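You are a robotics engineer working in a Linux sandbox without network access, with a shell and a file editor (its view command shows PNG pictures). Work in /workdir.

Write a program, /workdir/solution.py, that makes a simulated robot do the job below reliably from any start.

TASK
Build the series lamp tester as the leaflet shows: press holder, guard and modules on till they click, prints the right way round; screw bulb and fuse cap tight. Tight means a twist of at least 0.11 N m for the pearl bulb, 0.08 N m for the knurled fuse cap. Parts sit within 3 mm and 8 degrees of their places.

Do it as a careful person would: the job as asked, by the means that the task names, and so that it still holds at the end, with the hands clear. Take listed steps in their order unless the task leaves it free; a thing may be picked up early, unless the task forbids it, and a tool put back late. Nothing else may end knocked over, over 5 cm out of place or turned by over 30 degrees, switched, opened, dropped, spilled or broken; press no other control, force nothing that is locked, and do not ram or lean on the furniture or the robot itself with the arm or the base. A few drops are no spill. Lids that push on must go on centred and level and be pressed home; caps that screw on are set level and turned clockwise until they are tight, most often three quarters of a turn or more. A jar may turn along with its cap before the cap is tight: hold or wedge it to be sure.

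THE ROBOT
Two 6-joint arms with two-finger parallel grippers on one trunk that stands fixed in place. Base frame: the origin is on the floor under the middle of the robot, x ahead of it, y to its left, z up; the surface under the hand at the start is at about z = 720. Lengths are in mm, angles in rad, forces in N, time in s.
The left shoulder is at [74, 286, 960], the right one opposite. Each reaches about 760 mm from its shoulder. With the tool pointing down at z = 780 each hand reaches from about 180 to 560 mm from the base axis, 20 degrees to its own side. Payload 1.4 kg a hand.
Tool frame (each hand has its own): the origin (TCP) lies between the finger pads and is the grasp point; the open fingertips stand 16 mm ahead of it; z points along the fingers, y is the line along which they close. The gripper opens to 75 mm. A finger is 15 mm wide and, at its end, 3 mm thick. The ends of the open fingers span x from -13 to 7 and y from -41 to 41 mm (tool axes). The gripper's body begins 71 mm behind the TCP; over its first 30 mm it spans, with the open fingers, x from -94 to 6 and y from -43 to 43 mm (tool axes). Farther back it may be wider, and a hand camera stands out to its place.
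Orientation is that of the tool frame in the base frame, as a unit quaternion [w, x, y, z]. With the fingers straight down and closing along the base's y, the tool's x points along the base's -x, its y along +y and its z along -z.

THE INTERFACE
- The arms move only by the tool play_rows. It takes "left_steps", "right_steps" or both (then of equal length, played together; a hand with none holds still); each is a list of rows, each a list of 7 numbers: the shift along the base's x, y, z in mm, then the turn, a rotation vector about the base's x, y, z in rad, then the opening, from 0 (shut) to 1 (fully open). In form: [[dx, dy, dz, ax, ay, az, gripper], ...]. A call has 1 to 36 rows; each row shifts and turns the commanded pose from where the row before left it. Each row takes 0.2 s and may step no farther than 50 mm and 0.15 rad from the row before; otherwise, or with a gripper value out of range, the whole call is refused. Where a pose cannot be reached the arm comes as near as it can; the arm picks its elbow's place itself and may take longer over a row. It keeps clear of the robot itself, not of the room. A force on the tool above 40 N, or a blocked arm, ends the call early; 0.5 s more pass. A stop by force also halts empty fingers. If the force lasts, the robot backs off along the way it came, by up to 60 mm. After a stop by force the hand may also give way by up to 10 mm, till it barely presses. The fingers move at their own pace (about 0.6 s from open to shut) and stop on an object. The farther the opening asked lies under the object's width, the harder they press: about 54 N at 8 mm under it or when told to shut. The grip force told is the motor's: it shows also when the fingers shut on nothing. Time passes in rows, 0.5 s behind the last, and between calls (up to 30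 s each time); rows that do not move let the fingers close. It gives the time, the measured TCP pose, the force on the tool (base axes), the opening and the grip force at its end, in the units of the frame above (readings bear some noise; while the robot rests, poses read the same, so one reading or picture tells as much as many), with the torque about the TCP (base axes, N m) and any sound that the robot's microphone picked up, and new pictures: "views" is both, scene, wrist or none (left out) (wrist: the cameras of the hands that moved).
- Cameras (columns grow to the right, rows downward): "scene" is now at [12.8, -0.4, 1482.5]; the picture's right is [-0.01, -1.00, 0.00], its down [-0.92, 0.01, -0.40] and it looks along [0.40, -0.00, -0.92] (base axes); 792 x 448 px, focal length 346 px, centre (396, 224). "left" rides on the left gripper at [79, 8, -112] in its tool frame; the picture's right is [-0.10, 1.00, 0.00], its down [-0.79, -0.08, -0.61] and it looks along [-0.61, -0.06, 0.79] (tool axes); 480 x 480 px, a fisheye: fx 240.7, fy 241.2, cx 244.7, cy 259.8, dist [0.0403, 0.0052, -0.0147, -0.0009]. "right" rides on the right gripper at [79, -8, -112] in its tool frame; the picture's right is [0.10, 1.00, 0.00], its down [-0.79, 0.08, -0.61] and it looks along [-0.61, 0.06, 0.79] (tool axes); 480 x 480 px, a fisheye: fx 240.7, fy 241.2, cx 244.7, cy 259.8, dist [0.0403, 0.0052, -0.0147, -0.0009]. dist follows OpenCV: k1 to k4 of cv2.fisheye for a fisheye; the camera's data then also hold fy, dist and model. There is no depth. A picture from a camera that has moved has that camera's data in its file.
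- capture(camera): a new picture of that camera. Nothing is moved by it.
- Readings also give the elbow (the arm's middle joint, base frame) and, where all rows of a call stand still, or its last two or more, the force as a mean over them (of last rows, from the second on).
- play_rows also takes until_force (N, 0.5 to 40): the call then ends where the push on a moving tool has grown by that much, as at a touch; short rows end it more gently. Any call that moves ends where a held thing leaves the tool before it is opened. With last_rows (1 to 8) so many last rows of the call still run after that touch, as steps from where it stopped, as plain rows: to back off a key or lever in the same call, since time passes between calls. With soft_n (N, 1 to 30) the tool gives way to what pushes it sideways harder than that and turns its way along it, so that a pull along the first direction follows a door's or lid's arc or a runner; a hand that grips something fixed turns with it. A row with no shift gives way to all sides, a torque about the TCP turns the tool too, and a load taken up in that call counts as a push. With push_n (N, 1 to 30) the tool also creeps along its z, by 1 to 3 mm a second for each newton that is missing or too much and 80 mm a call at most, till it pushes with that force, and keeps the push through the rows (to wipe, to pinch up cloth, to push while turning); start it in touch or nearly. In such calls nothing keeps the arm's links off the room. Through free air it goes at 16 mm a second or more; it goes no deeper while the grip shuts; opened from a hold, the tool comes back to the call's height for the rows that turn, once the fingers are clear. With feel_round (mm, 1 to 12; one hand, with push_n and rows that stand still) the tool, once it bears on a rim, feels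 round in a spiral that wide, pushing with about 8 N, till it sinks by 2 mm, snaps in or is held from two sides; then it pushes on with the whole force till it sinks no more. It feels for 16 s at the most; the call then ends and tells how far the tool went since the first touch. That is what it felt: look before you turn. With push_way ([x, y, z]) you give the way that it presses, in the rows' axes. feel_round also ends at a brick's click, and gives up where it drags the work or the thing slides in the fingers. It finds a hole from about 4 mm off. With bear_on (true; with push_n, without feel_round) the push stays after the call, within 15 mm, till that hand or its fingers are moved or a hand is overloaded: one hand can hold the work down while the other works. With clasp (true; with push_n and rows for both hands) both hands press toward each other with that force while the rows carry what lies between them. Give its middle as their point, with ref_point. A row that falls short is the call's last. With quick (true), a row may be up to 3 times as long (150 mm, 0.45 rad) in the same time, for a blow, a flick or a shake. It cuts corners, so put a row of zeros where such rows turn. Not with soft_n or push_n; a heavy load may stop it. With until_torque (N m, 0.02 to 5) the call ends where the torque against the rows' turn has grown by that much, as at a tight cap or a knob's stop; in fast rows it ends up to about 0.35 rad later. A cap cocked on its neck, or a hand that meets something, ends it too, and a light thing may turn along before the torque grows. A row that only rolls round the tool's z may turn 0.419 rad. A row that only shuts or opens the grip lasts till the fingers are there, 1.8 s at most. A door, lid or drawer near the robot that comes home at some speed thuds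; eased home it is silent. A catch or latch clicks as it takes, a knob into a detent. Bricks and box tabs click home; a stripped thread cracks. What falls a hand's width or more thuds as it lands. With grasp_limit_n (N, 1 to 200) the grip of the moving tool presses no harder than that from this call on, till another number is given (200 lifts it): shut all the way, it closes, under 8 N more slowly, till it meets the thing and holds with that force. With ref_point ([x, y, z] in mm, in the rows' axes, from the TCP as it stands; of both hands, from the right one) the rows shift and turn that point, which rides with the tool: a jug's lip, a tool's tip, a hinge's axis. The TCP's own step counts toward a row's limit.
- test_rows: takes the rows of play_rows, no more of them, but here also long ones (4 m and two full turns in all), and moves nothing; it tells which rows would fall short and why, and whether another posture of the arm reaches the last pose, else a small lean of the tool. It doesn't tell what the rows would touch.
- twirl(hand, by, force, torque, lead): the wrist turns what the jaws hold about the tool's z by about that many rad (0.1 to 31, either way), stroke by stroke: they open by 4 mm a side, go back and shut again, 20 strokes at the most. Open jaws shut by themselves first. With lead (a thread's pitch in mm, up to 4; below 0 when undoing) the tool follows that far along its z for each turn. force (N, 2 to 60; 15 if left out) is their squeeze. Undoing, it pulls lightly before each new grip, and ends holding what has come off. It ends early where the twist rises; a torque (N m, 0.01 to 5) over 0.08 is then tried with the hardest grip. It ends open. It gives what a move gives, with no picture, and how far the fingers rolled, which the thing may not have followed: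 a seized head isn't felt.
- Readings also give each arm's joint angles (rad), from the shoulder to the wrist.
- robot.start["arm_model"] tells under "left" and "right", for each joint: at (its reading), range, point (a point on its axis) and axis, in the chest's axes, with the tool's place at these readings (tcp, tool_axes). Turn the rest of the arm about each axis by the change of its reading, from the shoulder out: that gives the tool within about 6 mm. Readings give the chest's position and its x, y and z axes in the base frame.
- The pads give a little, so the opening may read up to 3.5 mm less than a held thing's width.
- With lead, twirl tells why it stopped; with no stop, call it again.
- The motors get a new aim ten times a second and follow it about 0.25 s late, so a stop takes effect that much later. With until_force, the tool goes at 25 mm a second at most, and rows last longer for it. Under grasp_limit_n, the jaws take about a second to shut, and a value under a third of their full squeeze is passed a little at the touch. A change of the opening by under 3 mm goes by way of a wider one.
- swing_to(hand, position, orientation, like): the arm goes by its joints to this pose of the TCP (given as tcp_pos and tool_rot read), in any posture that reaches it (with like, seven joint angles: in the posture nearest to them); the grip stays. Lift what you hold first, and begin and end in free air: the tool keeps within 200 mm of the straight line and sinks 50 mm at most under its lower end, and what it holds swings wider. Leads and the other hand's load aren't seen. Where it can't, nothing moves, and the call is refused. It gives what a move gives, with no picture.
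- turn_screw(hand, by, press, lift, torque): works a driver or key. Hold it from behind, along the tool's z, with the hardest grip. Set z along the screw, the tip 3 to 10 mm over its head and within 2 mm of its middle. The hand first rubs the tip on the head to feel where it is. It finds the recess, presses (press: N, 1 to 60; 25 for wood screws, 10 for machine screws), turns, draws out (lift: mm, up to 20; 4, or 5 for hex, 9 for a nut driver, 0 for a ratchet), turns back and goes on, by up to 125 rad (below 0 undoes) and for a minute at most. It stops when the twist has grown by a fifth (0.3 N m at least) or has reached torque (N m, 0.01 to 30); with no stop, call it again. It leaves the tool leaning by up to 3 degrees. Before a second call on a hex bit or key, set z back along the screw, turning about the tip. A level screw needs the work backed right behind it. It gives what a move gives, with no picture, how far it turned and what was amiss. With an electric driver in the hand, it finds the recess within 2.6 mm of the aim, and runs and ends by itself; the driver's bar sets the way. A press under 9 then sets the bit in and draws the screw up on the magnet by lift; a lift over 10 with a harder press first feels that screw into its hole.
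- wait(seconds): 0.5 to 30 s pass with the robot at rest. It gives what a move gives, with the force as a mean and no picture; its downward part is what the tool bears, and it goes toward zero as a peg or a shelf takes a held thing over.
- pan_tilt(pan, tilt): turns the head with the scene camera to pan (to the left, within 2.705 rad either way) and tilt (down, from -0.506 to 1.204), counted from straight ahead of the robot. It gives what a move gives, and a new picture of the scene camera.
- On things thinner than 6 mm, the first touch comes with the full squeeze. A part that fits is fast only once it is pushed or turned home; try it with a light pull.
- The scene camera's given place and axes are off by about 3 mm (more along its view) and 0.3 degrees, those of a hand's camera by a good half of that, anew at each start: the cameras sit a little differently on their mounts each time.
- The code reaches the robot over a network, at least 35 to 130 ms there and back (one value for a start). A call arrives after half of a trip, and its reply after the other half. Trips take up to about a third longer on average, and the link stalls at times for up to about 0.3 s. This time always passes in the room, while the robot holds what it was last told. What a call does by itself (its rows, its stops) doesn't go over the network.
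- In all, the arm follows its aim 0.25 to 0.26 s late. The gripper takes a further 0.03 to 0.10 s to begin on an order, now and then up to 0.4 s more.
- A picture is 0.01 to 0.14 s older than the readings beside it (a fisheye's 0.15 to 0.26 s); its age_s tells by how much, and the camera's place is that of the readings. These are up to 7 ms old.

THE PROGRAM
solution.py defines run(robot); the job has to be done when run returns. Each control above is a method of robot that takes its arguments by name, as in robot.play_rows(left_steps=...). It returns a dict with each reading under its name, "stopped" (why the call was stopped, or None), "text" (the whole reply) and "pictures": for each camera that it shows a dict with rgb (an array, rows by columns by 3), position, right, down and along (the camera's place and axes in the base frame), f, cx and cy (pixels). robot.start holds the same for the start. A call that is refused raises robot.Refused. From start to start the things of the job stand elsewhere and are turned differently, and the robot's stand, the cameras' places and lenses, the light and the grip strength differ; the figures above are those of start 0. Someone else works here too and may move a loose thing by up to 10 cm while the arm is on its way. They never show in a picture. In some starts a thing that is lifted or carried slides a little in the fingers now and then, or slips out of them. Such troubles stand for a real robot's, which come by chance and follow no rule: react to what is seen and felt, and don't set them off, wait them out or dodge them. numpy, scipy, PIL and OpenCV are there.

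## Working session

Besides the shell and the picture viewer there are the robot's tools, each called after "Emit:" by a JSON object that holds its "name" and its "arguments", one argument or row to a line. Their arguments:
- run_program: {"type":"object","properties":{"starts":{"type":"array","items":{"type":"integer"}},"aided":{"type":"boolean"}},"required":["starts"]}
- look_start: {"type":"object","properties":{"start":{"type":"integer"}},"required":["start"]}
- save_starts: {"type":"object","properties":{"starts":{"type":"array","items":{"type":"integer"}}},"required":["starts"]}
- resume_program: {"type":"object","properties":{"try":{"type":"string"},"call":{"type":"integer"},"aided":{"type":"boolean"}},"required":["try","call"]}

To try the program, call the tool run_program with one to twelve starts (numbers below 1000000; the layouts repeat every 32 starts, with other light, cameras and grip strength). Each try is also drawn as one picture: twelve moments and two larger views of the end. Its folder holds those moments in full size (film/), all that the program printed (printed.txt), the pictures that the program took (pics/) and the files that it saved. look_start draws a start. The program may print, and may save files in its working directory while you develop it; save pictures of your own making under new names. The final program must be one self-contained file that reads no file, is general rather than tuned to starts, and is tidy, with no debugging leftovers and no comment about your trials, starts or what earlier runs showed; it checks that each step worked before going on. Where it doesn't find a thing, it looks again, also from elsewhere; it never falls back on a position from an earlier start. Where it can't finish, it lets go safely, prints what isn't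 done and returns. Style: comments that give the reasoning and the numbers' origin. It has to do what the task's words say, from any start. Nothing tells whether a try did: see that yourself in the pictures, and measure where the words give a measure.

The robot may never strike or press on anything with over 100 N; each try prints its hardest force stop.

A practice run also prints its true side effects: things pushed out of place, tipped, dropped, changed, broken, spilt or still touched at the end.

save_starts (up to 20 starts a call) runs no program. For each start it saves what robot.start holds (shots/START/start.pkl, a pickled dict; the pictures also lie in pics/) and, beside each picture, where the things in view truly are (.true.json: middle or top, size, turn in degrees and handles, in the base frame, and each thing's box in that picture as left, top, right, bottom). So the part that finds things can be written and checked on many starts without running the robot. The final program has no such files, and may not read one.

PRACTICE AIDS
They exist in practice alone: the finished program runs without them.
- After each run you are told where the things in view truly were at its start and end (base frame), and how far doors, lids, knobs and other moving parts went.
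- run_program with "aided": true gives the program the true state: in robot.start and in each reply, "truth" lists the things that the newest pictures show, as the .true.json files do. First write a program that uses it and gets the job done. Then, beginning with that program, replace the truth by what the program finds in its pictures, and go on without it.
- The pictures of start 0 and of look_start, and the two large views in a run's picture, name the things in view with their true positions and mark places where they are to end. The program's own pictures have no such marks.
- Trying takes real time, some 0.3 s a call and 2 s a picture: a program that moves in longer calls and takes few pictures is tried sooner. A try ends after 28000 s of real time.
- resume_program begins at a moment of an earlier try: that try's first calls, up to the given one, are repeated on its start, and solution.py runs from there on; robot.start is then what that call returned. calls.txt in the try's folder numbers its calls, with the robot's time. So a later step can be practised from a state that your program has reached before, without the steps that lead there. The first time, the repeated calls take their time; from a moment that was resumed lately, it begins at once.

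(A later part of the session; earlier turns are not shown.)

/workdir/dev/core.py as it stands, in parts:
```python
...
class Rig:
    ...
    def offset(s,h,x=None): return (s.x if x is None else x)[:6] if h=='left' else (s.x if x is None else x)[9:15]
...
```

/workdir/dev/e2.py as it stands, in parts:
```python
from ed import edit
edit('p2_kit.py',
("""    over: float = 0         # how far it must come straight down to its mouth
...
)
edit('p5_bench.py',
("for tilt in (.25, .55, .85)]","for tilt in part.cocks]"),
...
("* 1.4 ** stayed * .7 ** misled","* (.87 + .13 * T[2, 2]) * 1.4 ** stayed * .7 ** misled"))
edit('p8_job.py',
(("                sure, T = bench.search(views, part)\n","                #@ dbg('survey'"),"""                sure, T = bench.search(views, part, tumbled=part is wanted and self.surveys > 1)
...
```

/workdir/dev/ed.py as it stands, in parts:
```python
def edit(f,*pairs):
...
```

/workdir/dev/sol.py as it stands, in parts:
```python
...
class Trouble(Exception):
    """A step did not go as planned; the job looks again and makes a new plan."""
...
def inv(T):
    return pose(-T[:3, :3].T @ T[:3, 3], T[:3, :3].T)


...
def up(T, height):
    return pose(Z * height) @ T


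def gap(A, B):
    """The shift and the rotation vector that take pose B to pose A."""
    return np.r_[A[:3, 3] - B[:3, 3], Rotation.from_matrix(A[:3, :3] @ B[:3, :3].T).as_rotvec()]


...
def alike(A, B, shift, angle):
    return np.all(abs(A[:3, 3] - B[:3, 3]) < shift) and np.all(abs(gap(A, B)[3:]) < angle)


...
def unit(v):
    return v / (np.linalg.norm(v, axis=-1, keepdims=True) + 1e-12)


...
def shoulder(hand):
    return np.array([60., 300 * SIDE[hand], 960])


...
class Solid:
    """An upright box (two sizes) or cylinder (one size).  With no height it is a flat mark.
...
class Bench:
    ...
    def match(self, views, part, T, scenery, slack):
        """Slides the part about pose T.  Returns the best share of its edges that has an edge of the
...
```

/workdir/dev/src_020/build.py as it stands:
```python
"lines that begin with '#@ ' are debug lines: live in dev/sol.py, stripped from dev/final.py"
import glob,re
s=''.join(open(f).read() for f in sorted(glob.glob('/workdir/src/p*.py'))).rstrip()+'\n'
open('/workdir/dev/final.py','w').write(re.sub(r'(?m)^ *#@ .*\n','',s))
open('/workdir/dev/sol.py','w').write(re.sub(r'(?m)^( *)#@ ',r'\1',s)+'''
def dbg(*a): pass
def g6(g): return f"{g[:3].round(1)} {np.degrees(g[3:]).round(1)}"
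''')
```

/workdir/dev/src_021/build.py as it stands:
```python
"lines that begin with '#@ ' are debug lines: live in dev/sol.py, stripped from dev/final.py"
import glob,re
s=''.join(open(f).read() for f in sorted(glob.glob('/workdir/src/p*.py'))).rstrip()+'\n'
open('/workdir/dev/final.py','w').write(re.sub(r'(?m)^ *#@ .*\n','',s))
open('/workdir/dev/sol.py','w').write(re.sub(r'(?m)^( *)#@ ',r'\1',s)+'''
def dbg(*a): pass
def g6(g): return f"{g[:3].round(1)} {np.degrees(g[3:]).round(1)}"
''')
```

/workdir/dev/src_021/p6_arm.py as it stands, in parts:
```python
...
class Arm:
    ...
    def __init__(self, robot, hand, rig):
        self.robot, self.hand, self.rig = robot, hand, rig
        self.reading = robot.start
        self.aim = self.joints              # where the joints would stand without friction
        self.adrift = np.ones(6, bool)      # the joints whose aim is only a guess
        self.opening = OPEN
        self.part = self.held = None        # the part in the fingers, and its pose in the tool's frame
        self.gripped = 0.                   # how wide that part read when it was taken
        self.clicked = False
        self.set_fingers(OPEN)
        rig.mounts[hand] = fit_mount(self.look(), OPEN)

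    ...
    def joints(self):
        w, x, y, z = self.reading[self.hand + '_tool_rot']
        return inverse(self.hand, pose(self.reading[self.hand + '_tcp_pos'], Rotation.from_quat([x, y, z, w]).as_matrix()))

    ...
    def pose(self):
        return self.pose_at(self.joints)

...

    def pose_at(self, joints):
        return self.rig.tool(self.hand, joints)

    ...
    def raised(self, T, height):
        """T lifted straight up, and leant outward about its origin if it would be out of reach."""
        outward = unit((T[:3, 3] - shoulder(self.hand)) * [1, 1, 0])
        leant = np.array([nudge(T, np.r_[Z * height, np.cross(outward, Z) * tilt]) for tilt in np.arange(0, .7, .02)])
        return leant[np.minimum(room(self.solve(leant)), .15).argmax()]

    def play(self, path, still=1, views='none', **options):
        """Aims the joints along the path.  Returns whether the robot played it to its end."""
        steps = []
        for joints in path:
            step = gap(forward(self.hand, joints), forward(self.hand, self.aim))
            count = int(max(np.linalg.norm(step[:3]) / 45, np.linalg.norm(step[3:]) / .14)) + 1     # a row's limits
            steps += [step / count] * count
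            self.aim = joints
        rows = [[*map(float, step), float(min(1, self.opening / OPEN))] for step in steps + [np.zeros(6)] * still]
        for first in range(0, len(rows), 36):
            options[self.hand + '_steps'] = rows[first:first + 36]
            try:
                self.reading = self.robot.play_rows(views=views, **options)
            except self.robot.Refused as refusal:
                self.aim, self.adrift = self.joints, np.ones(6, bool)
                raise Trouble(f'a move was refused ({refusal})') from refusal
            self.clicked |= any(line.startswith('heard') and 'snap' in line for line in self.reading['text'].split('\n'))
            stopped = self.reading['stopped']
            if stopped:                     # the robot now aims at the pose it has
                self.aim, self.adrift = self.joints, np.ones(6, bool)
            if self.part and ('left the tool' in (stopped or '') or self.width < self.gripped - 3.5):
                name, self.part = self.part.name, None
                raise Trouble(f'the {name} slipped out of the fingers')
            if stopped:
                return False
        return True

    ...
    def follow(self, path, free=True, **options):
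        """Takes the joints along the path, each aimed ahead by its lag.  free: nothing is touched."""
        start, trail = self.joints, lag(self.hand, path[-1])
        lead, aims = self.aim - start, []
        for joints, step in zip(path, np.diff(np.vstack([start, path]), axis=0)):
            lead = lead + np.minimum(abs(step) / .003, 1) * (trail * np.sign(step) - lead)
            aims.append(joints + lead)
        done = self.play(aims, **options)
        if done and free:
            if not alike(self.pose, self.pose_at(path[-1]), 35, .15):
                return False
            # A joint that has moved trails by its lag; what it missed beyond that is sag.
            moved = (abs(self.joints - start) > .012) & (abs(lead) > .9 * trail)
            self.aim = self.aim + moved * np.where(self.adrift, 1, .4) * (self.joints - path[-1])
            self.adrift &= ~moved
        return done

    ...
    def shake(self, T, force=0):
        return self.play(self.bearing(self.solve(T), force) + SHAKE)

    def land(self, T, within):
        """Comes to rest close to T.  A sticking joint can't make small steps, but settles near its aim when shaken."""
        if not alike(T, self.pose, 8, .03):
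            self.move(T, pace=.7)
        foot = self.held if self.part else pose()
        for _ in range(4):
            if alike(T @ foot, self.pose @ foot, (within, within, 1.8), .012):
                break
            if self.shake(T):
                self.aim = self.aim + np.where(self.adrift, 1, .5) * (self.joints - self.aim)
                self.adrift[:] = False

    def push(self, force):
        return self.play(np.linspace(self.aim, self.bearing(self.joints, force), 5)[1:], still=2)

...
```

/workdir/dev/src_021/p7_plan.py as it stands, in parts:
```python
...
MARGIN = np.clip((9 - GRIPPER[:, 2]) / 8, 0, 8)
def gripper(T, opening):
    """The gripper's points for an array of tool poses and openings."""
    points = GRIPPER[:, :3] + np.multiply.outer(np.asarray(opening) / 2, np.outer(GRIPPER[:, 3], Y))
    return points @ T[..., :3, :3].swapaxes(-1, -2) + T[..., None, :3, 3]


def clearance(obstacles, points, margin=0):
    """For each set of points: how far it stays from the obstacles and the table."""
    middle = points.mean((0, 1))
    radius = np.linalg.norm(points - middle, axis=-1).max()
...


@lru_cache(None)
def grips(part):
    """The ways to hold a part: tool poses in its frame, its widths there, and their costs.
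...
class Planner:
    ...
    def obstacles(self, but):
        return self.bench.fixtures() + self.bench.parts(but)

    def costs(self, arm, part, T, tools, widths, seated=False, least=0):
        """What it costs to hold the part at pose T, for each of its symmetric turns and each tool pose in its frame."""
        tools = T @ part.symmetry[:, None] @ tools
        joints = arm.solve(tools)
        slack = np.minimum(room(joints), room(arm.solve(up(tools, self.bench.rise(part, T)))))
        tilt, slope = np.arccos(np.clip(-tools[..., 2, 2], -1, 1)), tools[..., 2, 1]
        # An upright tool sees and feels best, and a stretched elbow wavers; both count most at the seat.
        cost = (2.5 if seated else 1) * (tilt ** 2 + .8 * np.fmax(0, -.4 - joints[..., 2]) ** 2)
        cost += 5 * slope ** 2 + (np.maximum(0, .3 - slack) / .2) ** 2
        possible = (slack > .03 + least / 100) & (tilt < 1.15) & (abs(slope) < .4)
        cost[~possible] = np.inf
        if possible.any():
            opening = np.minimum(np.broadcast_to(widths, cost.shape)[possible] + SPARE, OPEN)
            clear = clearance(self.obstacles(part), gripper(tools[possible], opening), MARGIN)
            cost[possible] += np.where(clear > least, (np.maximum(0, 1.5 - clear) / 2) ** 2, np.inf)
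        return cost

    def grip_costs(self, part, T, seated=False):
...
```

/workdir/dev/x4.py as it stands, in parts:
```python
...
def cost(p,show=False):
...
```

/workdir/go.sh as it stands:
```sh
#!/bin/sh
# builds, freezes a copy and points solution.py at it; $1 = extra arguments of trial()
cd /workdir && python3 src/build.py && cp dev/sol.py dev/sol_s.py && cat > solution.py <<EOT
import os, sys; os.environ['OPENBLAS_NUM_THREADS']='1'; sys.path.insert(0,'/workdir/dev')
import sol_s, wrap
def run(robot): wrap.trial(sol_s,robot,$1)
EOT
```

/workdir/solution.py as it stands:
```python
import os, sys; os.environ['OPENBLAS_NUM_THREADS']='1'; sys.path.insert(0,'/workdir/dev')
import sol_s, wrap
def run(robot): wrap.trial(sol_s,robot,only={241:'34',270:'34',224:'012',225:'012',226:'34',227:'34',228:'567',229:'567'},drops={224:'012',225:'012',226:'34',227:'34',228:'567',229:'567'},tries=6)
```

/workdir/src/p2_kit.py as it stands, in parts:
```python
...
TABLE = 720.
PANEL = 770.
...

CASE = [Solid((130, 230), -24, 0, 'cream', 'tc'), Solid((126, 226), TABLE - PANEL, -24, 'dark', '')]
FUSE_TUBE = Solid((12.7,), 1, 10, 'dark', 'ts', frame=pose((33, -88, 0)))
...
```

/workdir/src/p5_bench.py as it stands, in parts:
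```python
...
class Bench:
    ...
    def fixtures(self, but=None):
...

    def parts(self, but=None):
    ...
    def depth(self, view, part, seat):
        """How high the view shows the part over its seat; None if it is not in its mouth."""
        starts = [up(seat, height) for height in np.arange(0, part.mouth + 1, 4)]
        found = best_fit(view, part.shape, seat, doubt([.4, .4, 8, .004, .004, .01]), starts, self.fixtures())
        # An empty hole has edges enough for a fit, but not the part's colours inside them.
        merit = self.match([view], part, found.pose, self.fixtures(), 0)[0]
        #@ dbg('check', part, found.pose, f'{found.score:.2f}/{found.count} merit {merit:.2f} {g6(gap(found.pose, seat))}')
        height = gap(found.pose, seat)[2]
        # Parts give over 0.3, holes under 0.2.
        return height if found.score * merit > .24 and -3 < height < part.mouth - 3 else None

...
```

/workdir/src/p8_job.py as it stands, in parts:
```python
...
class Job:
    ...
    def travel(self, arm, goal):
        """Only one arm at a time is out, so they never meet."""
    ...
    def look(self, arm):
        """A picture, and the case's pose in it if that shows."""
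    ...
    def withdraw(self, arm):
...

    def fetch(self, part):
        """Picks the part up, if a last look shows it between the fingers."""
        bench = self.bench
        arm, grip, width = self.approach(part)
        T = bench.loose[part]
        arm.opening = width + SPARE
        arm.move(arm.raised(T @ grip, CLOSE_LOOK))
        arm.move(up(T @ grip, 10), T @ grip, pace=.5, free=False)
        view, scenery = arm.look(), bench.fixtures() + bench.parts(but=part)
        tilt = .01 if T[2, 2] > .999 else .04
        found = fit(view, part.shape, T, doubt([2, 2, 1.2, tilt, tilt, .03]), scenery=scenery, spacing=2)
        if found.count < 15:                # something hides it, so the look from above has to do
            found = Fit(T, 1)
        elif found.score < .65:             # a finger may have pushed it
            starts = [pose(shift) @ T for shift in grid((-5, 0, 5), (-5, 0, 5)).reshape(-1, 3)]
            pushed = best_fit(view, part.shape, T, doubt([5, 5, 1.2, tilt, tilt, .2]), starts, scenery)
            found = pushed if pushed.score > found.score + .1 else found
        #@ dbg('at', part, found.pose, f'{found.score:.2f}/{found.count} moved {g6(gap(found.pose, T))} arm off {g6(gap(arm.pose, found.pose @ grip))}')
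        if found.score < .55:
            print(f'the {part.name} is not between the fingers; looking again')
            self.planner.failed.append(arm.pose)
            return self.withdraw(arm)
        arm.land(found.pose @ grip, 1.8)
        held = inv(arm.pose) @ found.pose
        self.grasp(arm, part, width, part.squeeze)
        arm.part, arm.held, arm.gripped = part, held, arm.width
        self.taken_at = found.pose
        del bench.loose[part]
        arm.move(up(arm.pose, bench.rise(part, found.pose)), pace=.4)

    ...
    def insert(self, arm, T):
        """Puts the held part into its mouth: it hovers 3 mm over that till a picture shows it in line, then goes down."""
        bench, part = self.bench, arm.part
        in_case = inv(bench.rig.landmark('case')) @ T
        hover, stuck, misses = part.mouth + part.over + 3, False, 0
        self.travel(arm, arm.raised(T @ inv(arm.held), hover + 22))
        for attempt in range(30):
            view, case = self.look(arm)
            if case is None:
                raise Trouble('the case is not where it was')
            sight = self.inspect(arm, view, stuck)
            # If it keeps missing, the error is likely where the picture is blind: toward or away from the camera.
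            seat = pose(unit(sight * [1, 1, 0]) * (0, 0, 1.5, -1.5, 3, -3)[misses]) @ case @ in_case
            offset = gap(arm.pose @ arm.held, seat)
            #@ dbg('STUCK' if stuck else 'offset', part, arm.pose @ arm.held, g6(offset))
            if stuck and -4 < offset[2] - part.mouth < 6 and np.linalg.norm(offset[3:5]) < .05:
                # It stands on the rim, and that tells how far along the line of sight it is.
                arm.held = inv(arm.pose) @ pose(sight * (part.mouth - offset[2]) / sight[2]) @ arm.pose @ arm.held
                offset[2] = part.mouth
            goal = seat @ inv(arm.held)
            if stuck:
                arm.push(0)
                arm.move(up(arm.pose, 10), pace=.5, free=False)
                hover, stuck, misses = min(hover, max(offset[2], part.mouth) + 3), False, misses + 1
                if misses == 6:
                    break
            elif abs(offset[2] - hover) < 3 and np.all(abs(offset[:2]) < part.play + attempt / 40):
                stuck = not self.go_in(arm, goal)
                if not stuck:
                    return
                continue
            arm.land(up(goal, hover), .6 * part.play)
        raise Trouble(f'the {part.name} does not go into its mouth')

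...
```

```bash
cd /workdir/runs; grep -h " check fuse [0-9]" 02[0-3]_start*/dbg.txt | cut -c1-120; echo; awk '$1>=100 && $1<=160' 023_start225/dbg.txt | grep "switch\|TROUBLE" | cut -c1-170; echo;  awk '$1>=148 && $1<=215' 023_start228/dbg.txt | grep -v "survey \(guard\|lamp\|fuse\|volt\|switch\|outlet\)"| cut -c1-170; cat ../dev/h4.py
```

```text
183 t404 check fuse 0.86/50 merit 0.30 [ 0.  -0.6  1.4] [0.1 0.  0.1] | true [1. 0. 0.] yaw -11 tilt 0
167 t375 check fuse 0.85/50 merit 0.41 [ 0.1 -0.3  0.7] [0. 0. 0.] | true [0. 0. 0.] yaw 60 tilt 0
156 t355 check fuse 0.60/50 merit 0.61 [-0.2 -0.   1.4] [ 0. -0.  0.] | true [0. 0. 0.] yaw -96 tilt 0
161 t357 check fuse 0.65/50 merit 0.65 [-0.1 -0.1  1.4] [ 0. -0.  0.] | true [0. 0. 0.] yaw -91 tilt 0
139 t297 check fuse 0.82/50 merit 0.36 [ 0.1 -0.2  0.9] [0. 0. 0.] | true [0. 1. 0.] yaw 46 tilt 0
144 t322 check fuse 0.84/50 merit 0.43 [-0.1 -0.1  1.2] [ 0. -0. -0.] | true [0. 0. 0.] yaw 53 tilt 0
140 t306 check fuse 0.70/50 merit 0.66 [0.3 0.  1. ] [-0.  0. -0.] | true [0. 0. 0.] yaw -96 tilt 0
150 t340 check fuse 0.80/50 merit 0.36 [ 0.2 -0.3  1.6] [0. 0. 0.] | true [0. 0. 0.] yaw 73 tilt 0
62 t140 check fuse 0.69/50 merit 0.60 [-0.6 -0.1  1.2] [ 0.  -0.1  0.1] | true [0. 0. 0.] yaw -150 tilt 0
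60 t130 check fuse 0.56/50 merit 0.62 [-0.7 -0.3  1.1] [ 0.  -0.1  0.1] | true [0. 0. 0.] yaw -80 tilt 0
194 t440 check fuse 0.82/50 merit 0.51 [-0.2 -0.1  0.9] [ 0. -0. -0.] | true [1. 0. 0.] yaw 112 tilt 0
49 t106 check fuse 0.83/50 merit 0.38 [-0.2 -0.2  2.4] [ 0. -0. -0.] | true [0. 0. 0.] yaw 98 tilt 0
51 t109 check fuse 0.88/50 merit 0.52 [-0.3 -0.3  0.9] [ 0. -0. -0.] | true [0. 0. 0.] yaw 98 tilt 0
46 t95 check fuse 0.98/50 merit 0.41 [-0.2 -0.2  3.1] [ 0. -0. -0.] | true [0. 0. 0.] yaw 120 tilt 0
48 t98 check fuse 1.00/50 merit 0.53 [-0.1 -0.2  1. ] [ 0. -0. -0.] | true [0. 0. 0.] yaw 120 tilt 0
76 t158 check fuse 0.58/50 merit 0.60 [-0.4 -0.1  1.1] [ 0. -0.  0.] | true [0. 1. 0.] yaw -149 tilt 0
46 t89 check fuse 0.66/50 merit 0.55 [ 0.2  0.1 -0.7] [-0.  0.  0.] | true [ 0. -1.  0.] yaw 45 tilt 0
58 t122 check fuse 0.74/50 merit 0.68 [ 0.  -0.   1.3] [ 0.  0. -0.] | true [0. 0. 0.] yaw -81 tilt 0
110 t292 check fuse 0.82/50 merit 0.63 [-0.3 -0.3 -1.2] [ 0. -0. -0.] | true [ 0. -1.  0.] yaw 141 tilt 0
85 t229 check fuse 0.49/50 merit 0.64 [-0.8 -0.3  0.8] [ 0.  -0.1  0.1] | true [0. 0. 0.] yaw 120 tilt 0
50 t125 check fuse 0.82/50 merit 0.61 [-0.2 -0.1  0.6] [ 0. -0. -0.] | true [0. 0. 0.] yaw 113 tilt 0
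65 t161 check fuse 0.47/50 merit 0.51 [-0.7 -0.3  1. ] [ 0.  -0.1  0.1] | true [0. 0. 0.] yaw -81 tilt 0
86 t237 check fuse 0.48/50 merit 0.63 [0.2 0.1 0.7] [-0.  0. -0.] | true [0. 0. 0.] yaw -81 tilt 0

100 t281 close switch 0.49 | err [ 0.1 -0.7  0.2] yaw 1 tilt 0/0
100 t281 print switch 0.58 | err [ 0.1 -0.7  0.2] yaw 1 tilt 0/0
103 t289 at switch 0.89/177 moved [0.2 0.1 0. ] [ 0.5  0.1 -0.1] arm off [ 0.5 -1.4  1.3] [-0.4 -0.5  0.4] | err [ 0.2 -0.7  0.2] yaw 1 tilt 0/0
106 t296 DROP switch [ 491. -230.  806.] | true [  60. -133.   58.] yaw 4 tilt 0
127 t337 survey switch 0.11 | err [-19.8  -0.2  30.2] yaw -35 tilt 93/0
145 t402 survey switch 0.09 | err [-8.5 -4.7 14.1] yaw 1 tilt 0/0
147 t438 close switch 0.15 | err [-0.1  1.   0. ] yaw 0 tilt 0/0
147 t438 print switch 0.42 | err [-0.1  1.4 -0.2] yaw -0 tilt 0/0
149 t446 close switch 0.11 | err [-0.1 -1.  -0.5] yaw 1 tilt 0/0
149 t446 print switch 0.30 | err [-0.1 -1.1 -0.3] yaw 0 tilt 0/0
152 t456 at switch 0.63/147 moved [-0.4  2.8  0.1] [-0.1  0.   0.2] arm off [-1.2 -4.  -0.2] [ 0.   0.2 -0.3] | err [-0.5  1.7 -0.2] yaw 0 tilt 0/0
157 t468 offset switch [ 0.4  1.4 48.3] [-0.4  0.2 -0.2] | true [ 0.  2. 48.] yaw 0 tilt 0

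148 t398 survey bulb 0.42 | err [31.4 16.3 31.6] yaw -11 tilt 80/79
150 t433 close bulb 0.15 | err [25.5 24.4 30.9] yaw 3 tilt 80/79
154 t448 at bulb 0.85/86 moved [-0.6 -0.1 -0.3] [ 0.7 -0.9 -0.2] arm off [ 0.3  2.7 -0.4] [-0.6  0.6  0. ] | err [24.9 24.2 30.6] yaw 3 tilt 81/79
158 t460 width  left 42.0 tilt 51 
159 t462 to  True [477.  67. 786.] [0. 0. 1.] 
162 t479 in hand  0.88/58 [-0.3  0.4  0.2] [-0.  0.  0.] 
162 t479 offset bulb [-0.2 -2.9 46.6] [-0.2  0.8 -0.2] | true [-1.  2. 39.] yaw 90 tilt 15
164 t482 in hand  0.90/58 [-0.   0.   0.1] [-0.  0. -0.] 
164 t482 offset bulb [-0.3  0.1 27.1] [-0.3  0.3  0.1] | true [-2.  4. 19.] yaw 91 tilt 15
165 t484 went  [ 3.  -0.1 22.4] [ 0.4 -1.6  0.1] 
166 t487 went  [ 2.3 -0.7 22.5] [ 0.  -0.3  0.1] 
167 t490 went  [ 1.8 -0.4 21.8] [-0.3  0.1  0.1] 
168 t491 in hand  0.86/58 [-0.  -0.   0.1] [-0.   0.1 -0. ] 
168 t491 STUCK bulb [ 3.2 -0.4 22.8] [-0.3 -0.   0.2] | true [ 1.  4. 15.] yaw 91 tilt 15
173 t501 in hand  0.89/57 [-0.  -0.  -0.2] [ 0.  -0.1 -0. ] 
173 t501 offset bulb [-0.2  0.8 26.8] [-0.   0.1  0.3] | true [-2.  5. 18.] yaw 91 tilt 15
174 t503 went  [ 2.5 -1.  23.1] [ 0.3 -1.  -0.1] 
175 t506 went  [ 2.  -1.1 23.1] [ 0.1 -0.5 -0.1] 
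176 t509 went  [ 1.8 -5.8 17.1] [-1.3 -0.  -0.3] 
177 t511 went  [ 5.  -5.7 13.5] [-0.9 -1.9 -0. ] 
178 t514 went  [ 3.7 -6.4  6.1] [-1.  -1.3 -0.2] 
179 t517 went  [ 3.9 -6.1  6.1] [-1.  -1.2 -0.1] 
180 t520 went  [ 3.9 -6.4  6.1] [-0.9 -1.1 -0.2] 
181 t523 went  [ 4.2 -5.6  6. ] [-1.2 -1.1 -0.3] 
185 t528 check bulb 0.44/41 merit 0.34 [  0.2  -0.1 -15.5] [0.  0.1 0. ] | true [ 3. -4. -2.] yaw 90 tilt 13
185 t528 close bulb 0.08 by its mouth | err [-10.4   6.8  15.9] yaw -89 tilt 14/13
203 t570 survey bulb 0.34 | err [-11.5   2.6  11.1] yaw -77 tilt 14/13
205 t605 check bulb 0.39/46 merit 0.33 [  0.    0.1 -10.3] [-0.  0.  0.] | true [ 3. -4. -2.] yaw 90 tilt 13
205 t605 close bulb 0.34 by its mouth | err [ 3.2 -3.1  4.6] yaw -90 tilt 0/13
207 t612 close bulb 0.25 | err [ 1.5 -3.2  7.3] yaw -90 tilt 0/13
210 t619 at bulb 0.82/94 moved [ 1.1  0.  -0.5] [0.  0.1 0. ] arm off [-1.4 -0.8 -1.4] [0.1 0.1 0.3] | err [ 2.6 -3.2  6.8] yaw -90 tilt 0/13
211 t621 width  left 43.4 tilt 18 
212 t622 to  True [477.  68. 786.] [0. 0. 1.] 
214 t626 in hand  0.55/94 [-1.2  0.1 -0.5] [1.1 0.5 0. ] 
214 t626 offset bulb [-3.5 -3.1 51.6] [ 0.8  0.3 -0.2] | true [-6. -1. 46.] yaw 89 tilt 13
import glob,re,sys,numpy as np,collections
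np.set_printoptions(precision=1,suppress=True,linewidth=200)
R=collections.defaultdict(list)
for f in sum((glob.glob(f'/workdir/runs/{a}*/dbg.txt') for a in sys.argv[1:]),[]):
    for l in open(f):
        m=re.match(r'\d+ t\d+ (STUCK|offset) ([a-z ]+) \[(.*?)\] \[(.*?)\] \| true \[(.*?)\] yaw \S+ tilt (\d+)',l)
        if m and int(m[6])<3: R[m[2],m[1]].append(np.r_[np.fromstring(m[3],sep=' '),np.fromstring(m[5],sep=' ')])
for k,v in sorted(R.items()):
    v=np.array(v); e=v[:,:3]-v[:,3:]
    print(k,len(v),'est-true',e.mean(0),e.std(0),*(('true z',v[:,5],'r',np.hypot(v[:,3],v[:,4])) if k[1]=='STUCK' else ()))
```

```bash
cd /workdir/dev; cat > y3.py <<'E'
import glob,re,sys,numpy as np,collections
np.set_printoptions(precision=1,suppress=True,linewidth=200)
rows=[]
for f in sum((glob.glob(f'/workdir/runs/{a}*/dbg.txt') for a in sys.argv[1:]),[]):
    L=open(f).read().split('\n'); hand=None
    for l,n in zip(L,L[1:]):
        m=re.match(r'\d+ t\d+ width  (\w+) \S+ tilt (\d+)',l)
        if m: hand,tilt=m[1],int(m[2])
        m=re.match(r'\d+ t\d+ offset ([a-z ]+) \[(.*?)\] \[(.*?)\]',l); w=re.match(r'\d+ t\d+ went  \[(.*?)\] \[(.*?)\]',n)
        if m and w:
            o=np.fromstring(m[2],sep=' '); e=np.fromstring(w[1],sep=' ')
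            rows.append((m[1],hand,o,e,np.fromstring(w[2],sep=' ')-np.fromstring(m[3],sep=' '),f[-19:-8]))
for name in ('voltmeter','switch','outlet','fuse','fuse cap','lamp holder','bulb','guard'):
  for blocked in (0,1):
    R=[r for r in rows if r[0]==name and (r[2][2]-r[3][2]<6)==blocked]
    if R:
        o=np.array([r[2] for r in R]); e=np.array([r[3] for r in R]); a=np.array([r[4] for r in R])
        print(name,'blocked' if blocked else 'free',len(R),'hover',o.mean(0),o.std(0),'drift',(e-o)[:,:2].mean(0),(e-o)[:,:2].std(0),'rot',a.mean(0))
E
python3 y3.py 022 023; echo; python3 y3.py 020
```

```text
voltmeter free 1 hover [-0.2  0.2 25.8] [0. 0. 0.] drift [ 0.6 -0.8] [0. 0.] rot [ 0.2 -0.2  0.1]
voltmeter blocked 1 hover [-0.3  1.  24.8] [0. 0. 0.] drift [ 2.  -0.5] [0. 0.] rot [ 0.5  0.  -0.2]
switch blocked 1 hover [ 0.6 -0.4 25.9] [0. 0. 0.] drift [1.2 0.4] [0. 0.] rot [-0.3 -0.4  0.1]
outlet blocked 6 hover [-0.4  0.  25.2] [0.6 0.6 0.6] drift [2.6 0.7] [0.7 0.4] rot [ 0.3 -0.5 -0. ]
fuse free 12 hover [ 0.   0.1 24. ] [0.4 0.6 1.1] drift [-0.  -0.3] [0.8 0.9] rot [ 0.1 -0.2 -0.2]
fuse blocked 9 hover [ 0.   0.  24.9] [0.5 0.6 0.6] drift [1.6 0.8] [0.9 0.7] rot [ 0.3 -0.7 -0.1]
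fuse cap free 10 hover [-0.1 -0.3 18.9] [0.7 0.7 0.9] drift [0.7 0.2] [1.2 1.3] rot [-0.1 -0.3  0. ]
lamp holder free 2 hover [-0.2  0.5 22.2] [0.1 0.2 0.2] drift [ 0.2 -0.1] [0.5 0.1] rot [-0.1 -0.1  0.1]
lamp holder blocked 1 hover [-0.8  0.2 19.4] [0. 0. 0.] drift [ 1.7 -0.6] [0. 0.] rot [-0.9 -0.2  0.4]
bulb free 1 hover [-0.8  0.2 25.9] [0. 0. 0.] drift [ 4.1 -2.7] [0. 0.] rot [-1.3 -0.9 -0.4]
bulb blocked 2 hover [-0.2  0.5 27. ] [0.  0.3 0.2] drift [ 3. -1.] [0.3 0.8] rot [ 0.5 -1.5 -0.2]
guard free 1 hover [-0.1 -0.3 90.1] [0. 0. 0.] drift [1.  0.7] [0. 0.] rot [-0.1 -0.2  0.1]

voltmeter free 8 hover [ 0.   0.3 25.4] [0.2 0.5 1.1] drift [ 0.3 -0.3] [0.3 1.2] rot [ 0.  -0.4  0.1]
switch free 4 hover [-0.2  0.2 24.2] [0.6 0.7 0.9] drift [ 0.8 -0. ] [0.7 0.5] rot [ 0.3  0.  -0.1]
switch blocked 5 hover [ 0.  -0.1 24.2] [0.7 0.5 0.8] drift [1.7 1.4] [1.7 1. ] rot [ 0.5 -0.1  0.3]
outlet free 5 hover [-0.1  0.1 24.7] [0.5 0.7 1.3] drift [ 0.7 -0.2] [0.4 0.8] rot [ 0.2 -0.2  0.1]
outlet blocked 3 hover [ 0.3 -0.2 24.2] [0.2 0.4 1. ] drift [0.9 0.8] [1.3 0.1] rot [ 0.1 -0.6  0.1]
fuse free 8 hover [-0.2  0.2 24.8] [0.4 0.3 1.3] drift [ 0.2 -0.4] [0.8 0.7] rot [-0.1 -0.1  0.1]
fuse cap free 21 hover [-0.2 -0.2 19. ] [0.7 0.6 1.1] drift [1.3 0.6] [1.3 1.1] rot [ 0.1 -0.5 -0. ]
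fuse cap blocked 51 hover [-0.1  0.  18.4] [0.7 0.7 1.2] drift [1.9 1. ] [0.9 0.9] rot [ 0.1 -0.7 -0.1]
lamp holder free 5 hover [-0.4  0.3 19.3] [0.4 0.5 1.1] drift [ 0.1 -0.5] [0.8 1. ] rot [-0.2 -0.7 -0. ]
lamp holder blocked 2 hover [-0.6  0.  19.5] [0.5 0.1 0.6] drift [1.9 0.5] [0.4 1. ] rot [ 0.  -1.3 -0.1]
bulb free 10 hover [-0.1  0.  26.6] [0.8 0.6 1.1] drift [0.8 0.1] [1.1 1. ] rot [ 0.3 -0.3 -0. ]
guard free 7 hover [-0.3 -0.7 87.9] [0.5 0.2 1. ] drift [-0.2  0.3] [0.6 0.7] rot [-0.1 -0.5  0.1]
```

```bash
cd /workdir; cp -r src dev/src_023; cat > /tmp/e.py <<'E'
import sys; sys.path.insert(0,'/workdir/dev')
from ed import edit
edit('p2_kit.py',("Solid((126, 226), TABLE - PANEL, -24, 'dark', '')","Solid((130, 230), TABLE - PANEL, -24, 'dark', '')"))
edit('p5_bench.py',("found.score * merit > .24","found.score * merit > .22"),("# Parts give over 0.3, holes under 0.2.","# Parts give 0.24 or more, holes under 0.2."))
edit('p6_arm.py',
("""            if not alike(self.pose, self.pose_at(path[-1]), 35, .15):
                return False
""","""            if not alike(self.pose, self.pose_at(path[-1]), 35, .15):
                self.start_afresh()
                return False
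"""),
("""                self.aim, self.adrift = self.joints, np.ones(6, bool)
                raise Trouble(f'a move""","""                self.start_afresh()
                raise Trouble(f'a move"""),
("""aims at the pose it has
                self.aim, self.adrift = self.joints, np.ones(6, bool)
""","""aims at the pose it has
                self.start_afresh()
"""),
("""        self.aim = self.joints              # where the joints would stand without friction
        self.adrift = np.ones(6, bool)      # the joints whose aim is only a guess
""","""        self.start_afresh()
"""),
("""    def pose_at(self, joints):""","""    def start_afresh(self):
        self.aim = self.joints              # where the joints would stand without friction
        self.adrift = np.ones(6, bool)      # the joints whose aim is only a guess

    def pose_at(self, joints):"""),
(("        foot = self.held if self.part else pose()","    def push(self"),"""        foot, sag = self.held if self.part else pose(), np.zeros(6)
        for _ in range(4):
            if alike(T @ foot, self.pose @ foot, (within, within, 1.8), .012):
                return
            if self.shake(T):
                missed = np.where(self.adrift, 1, .5) * (self.joints - self.aim)
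                self.aim, sag, self.adrift = self.aim + missed, sag + missed, np.zeros(6, bool)
        if not alike(T, self.pose, 4, .03):         # so it was not sag, but something in its way
            self.aim, self.adrift = self.aim - sag, np.ones(6, bool)

"""))
edit('p7_plan.py',
(("            clear = clearance(self.obstacles(part), gripper(tools[possible]","        return cost\n"),
"""            # The fingertips may end close over what the part stands on, but should pass walls with 5 mm to spare.
            clear, passing = (clearance(self.obstacles(part), gripper(up(tools[possible], rise), opening), MARGIN) for rise in (0, 8))
            cost[possible] += np.where(clear > least, shortfall(clear, 1.5, 2) + shortfall(passing, 5, 3), np.inf)
"""),
("""        cost = (2.5 if seated else 1) * (tilt ** 2 + .8 * np.fmax(0, -.4 - joints[..., 2]) ** 2)
        cost += 5 * slope ** 2 + (np.maximum(0, .3 - slack) / .2) ** 2
""","""        cost = (2.5 if seated else 1) * (tilt ** 2 + shortfall(joints[..., 2], -.4, 1.1))
        cost += 5 * slope ** 2 + shortfall(slack, .3, .2)
"""),
("""@lru_cache(None)
def grips(part):""","""def shortfall(value, wanted, scale):
    \"\"\"The cost of a value that falls short of the wanted one; 1 if it does so by scale.\"\"\"
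    return (np.fmax(0, wanted - value) / scale) ** 2


@lru_cache(None)
def grips(part):"""))
edit('p8_job.py',
("""        view, scenery = arm.look(), bench.fixtures() + bench.parts(but=part)
""","""        if gap(arm.pose, T @ grip)[2] > 9:
            return self.back_off(arm, f'a finger came down on something beside the {part.name}')
        view, scenery = arm.look(), bench.fixtures() + bench.parts(but=part)
"""),
(("        if found.score < .55:\n","        arm.land(found.pose @ grip"),
"""        # Before a wall of its own colour it scores low from any side; in the end the fingers must tell.
        if found.score < .55 - .1 * len(self.planner.failed):
            return self.back_off(arm, f'the {part.name} is not between the fingers')
"""),
("""    def fetch(self, part):""","""    def back_off(self, arm, reason):
        print(f'{reason}; looking again')
        self.planner.failed.append(arm.pose)
        self.withdraw(arm)

    def fetch(self, part):"""),
("""        self.travel(arm, arm.raised(T @ inv(arm.held), hover + 22))
""","""        # The joints break free one after the other, so a hand that sets off downward swerves outward by some 0.7 mm.
        allowance = .7 * unit((shoulder(arm.hand) - T[:3, 3]) * [1, 1, 0])
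        self.travel(arm, arm.raised(T @ inv(arm.held), hover + 22))
"""),
("""stuck, misses = min(hover, max(offset[2], part.mouth) + 3), False, misses + 1
""","""stuck, misses = min(hover, max(offset[2], part.mouth) + 3), False, misses + 1
                allowance = np.clip(allowance - offset[:3], -4, 4) * [.5, .5, 0]        # half of this swerve
"""),
("np.all(abs(offset[:2]) < part.play + attempt / 40)","np.all(abs(offset[:2] - allowance[:2]) < part.play + attempt / 40)"),
("arm.land(up(goal, hover), .6 * part.play)","arm.land(pose(allowance) @ up(goal, hover), .6 * part.play)"))
E
python3 /tmp/e.py && python3 src/build.py; cat dev/c6.py
```

```text
"planner on the true layouts"
from u import *
import json
class Fake:
    start={}
def layout(k):
    T={}
    for f in glob.glob(f'/workdir/shots/{k}/pics/*.true.json'):
        d=json.load(open(f))
        for t in (d['things'] if isinstance(d,dict) else d): T.setdefault(t['name'],t)
    for r in glob.glob(f'/workdir/runs/01[34]_start{k}'):
        for n,t in truths(load(r.split('/')[-1])).items(): T.setdefault(TN[n],t)
    return {k:T[n] for k,n in TN.items() if n in T}
def setup(tr):
    b=Bench(); arms=[]
    for h in SIDE:
        a=Arm.__new__(Arm); a.hand=h; a.rig=b.rig; a.part=None; T=tool((300,400*SIDE[h],960)); x,y,z,w=Rotation.from_matrix(T[:3,:3]).as_quat(); a.reading={h+'_tcp_pos':T[:3,3],h+'_tool_rot':[w,x,y,z]}; arms.append(a)
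    for n in LANDMARKS:
        if n in tr: b.rig.put(n,tpose(n,tr[n])); b.found.append(n)
    for p in PARTS:
        if p.name in tr: b.loose[p]=tpose(p.name,tr[p.name])
    return b,Planner(b,arms)
tl=lambda T:int(np.degrees(np.arccos(min(1,-T[2,2]))))
def solve(b,pl,p):
    out=''
    for _ in range(5):
        T=b.loose[p]; arm,g,w=pl.pick(p); arm.part=p; arm.held=inv(g); arm.gripped=w; del b.loose[p]
        D,seated=pl.destination(arm,T); arm.part=None
        out+=f'{arm.hand[0].upper()}{tl(T@g)}'+('' if tl(T@g)==tl(D@g) else f'>{tl(D@g)}')
        r=min(room(arm.solve(T@g)),room(arm.solve(up(D@g,p.mouth+p.over+8 if seated else 10)))); out+=f'({r:.2f})'*bool(r<.17)
        if seated: break
        b.loose[p]=D; out+=f'@{D[0,3]:.0f},{D[1,3]:.0f} '
    if p.thread: arm,g,w,an=pl.stroke(p,7); out+=f'/{arm.hand[0].upper()}{tl(g)}x{np.ptp(an):.1f}'
    return out
def one(k):
    t0=time.time(); tr=layout(k)
    if 'case' not in tr: return f'{k} no case'
    b,pl=setup(tr); out=[]
    for p in PARTS:
        try: out.append(solve(b,pl,p) if p in b.loose else '-')
        except Trouble as e: out.append('FAIL '+str(e))
        b.loose.pop(p,None); b.fitted.append(p)
    return f"{k} {tr['case']['centre'][:2]} "+' | '.join(out)+f' {time.time()-t0:.0f}s'
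if __name__=='__main__':
    from multiprocessing import Pool
    for l in Pool(2).imap(one,range(32)): print(l,flush=True)
```

```bash
cd /workdir/dev; export OPENBLAS_NUM_THREADS=1; time timeout 575 python3 c6.py
```

```text
0 [515.0, 0.0] R48@340,-300 R24 | R18 | R6 | R18 | R18/R24x1.8 | L18 | L18/L24x1.8 | L24 53s
1 [465.0, -100.0] R6 | R0 | R0 | R0 | R0/R6x1.8 | L18 | L24/R18x1.8 | L29 49s
2 [465.0, 50.0] R24 | R11 | R6 | R6 | R6/R18x1.8 | L0 | L0/L6x1.8 | L18 41s
3 [465.0, 0.0] R18 | R6 | R0 | R0 | R0/R11x1.8 | L0 | L6/L11x1.8 | L18 44s
4 [465.0, 0.0] R18 | R6 | R0 | R0 | R24/R11x1.8 | L0 | L6/L11x1.8 | L18 38s
5 [465.0, -50.0] R11 | R0 | R0 | R0 | R6/R6x1.8 | L6 | L24/L18x1.8 | L24 40s
6 [515.0, 0.0] R24 | R18 | R6 | R18 | R18/R24x1.8 | L18 | L18/L24x1.8 | L24 44s
7 [515.0, 0.0] R24(0.05) | R18 | R6 | R18 | R18/R24x1.8 | L18 | L24/L24x1.8 | L24 40s
8 [465.0, -150.0] R0 | R0 | R0 | R0 | R18/R0x1.8 | L24 | L29/R11x1.8 | L36 44s
9 [615.0, -200.0] R36 | R36 | R18 | R29 | R29/R36x1.6 | R42 | R36/R42x1.6 | R54 37s
10 [515.0, 0.0] R24 | R18 | R6 | R18 | R18/R24x1.8 | L18 | L18/L24x1.8 | L24 44s
11 [565.0, 0.0] R0@340,-300 R36 | R24 | R18 | R29 | R29/R36x1.8 | L24 | L30>29/L36x1.6 | L36 43s
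12 [465.0, -50.0] R11 | R0 | R0 | R0 | R0/R6x1.8 | L6 | L11/L18x1.8 | L24 43s
13 [515.0, -100.0] R36@320,-300 R11 | R6 | R0 | R0 | R6/R11x1.8 | L29 | R42/R24x1.6 | L36 45s
14 [465.0, 0.0] R0@320,-80 R18 | R6 | R0 | R0 | L29/R11x1.8 | L0 | L6/L11x1.8 | L18 44s
15 [565.0, -50.0] R0@340,-300 R29 | R24 | R11 | - | R24/R29x1.6 | L29 | L36/L42x1.6 | L42 32s
16 [465.0, -100.0] R6 | R0 | R0 | R0 | R18/R6x1.8 | L18 | L30>29/R18x1.8 | L29 47s
17 [465.0, 0.0] R18 | R6 | R0 | R0 | L29/R11x1.8 | L0 | L6/L11x1.8 | L18 47s
18 [515.0, 0.0] R24 | R18 | R6 | R18 | R18/R24x1.8 | L18 | L18/L24x1.8 | L24 41s
19 [465.0, 50.0] R0@320,-120 L18 | R11 | R6 | R6 | L24/R18x1.8 | L0 | L0/L6x1.8 | L18 54s
20 [465.0, 0.0] R36 | R6 | R0 | R0 | R0/R11x1.8 | L0 | L6/L11x1.8 | L18 54s
21 [465.0, 50.0] R36 | R11 | R6 | R6 | R11/R18x1.8 | L0 | L0/L6x1.8 | L18 45s
22 no case
23 [465.0, -50.0] R11 | R0 | R0 | R0 | R0/R6x1.8 | L6 | L18/L18x1.8 | L24 54s
24 [465.0, 0.0] R11(0.10) | R6 | R0 | R0 | R0/R11x1.8 | L0 | L6/L11x1.8 | L18 58s
real	9m35.013s
user	0m0.799s
sys	0m0.184s
```

```bash
cd /workdir; ./go.sh "only={224:'012',227:'34',230:'012',231:'012',232:'34',233:'34',234:'567',235:'567'},drops=1,tries=6"
```

```text
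(no output)
```

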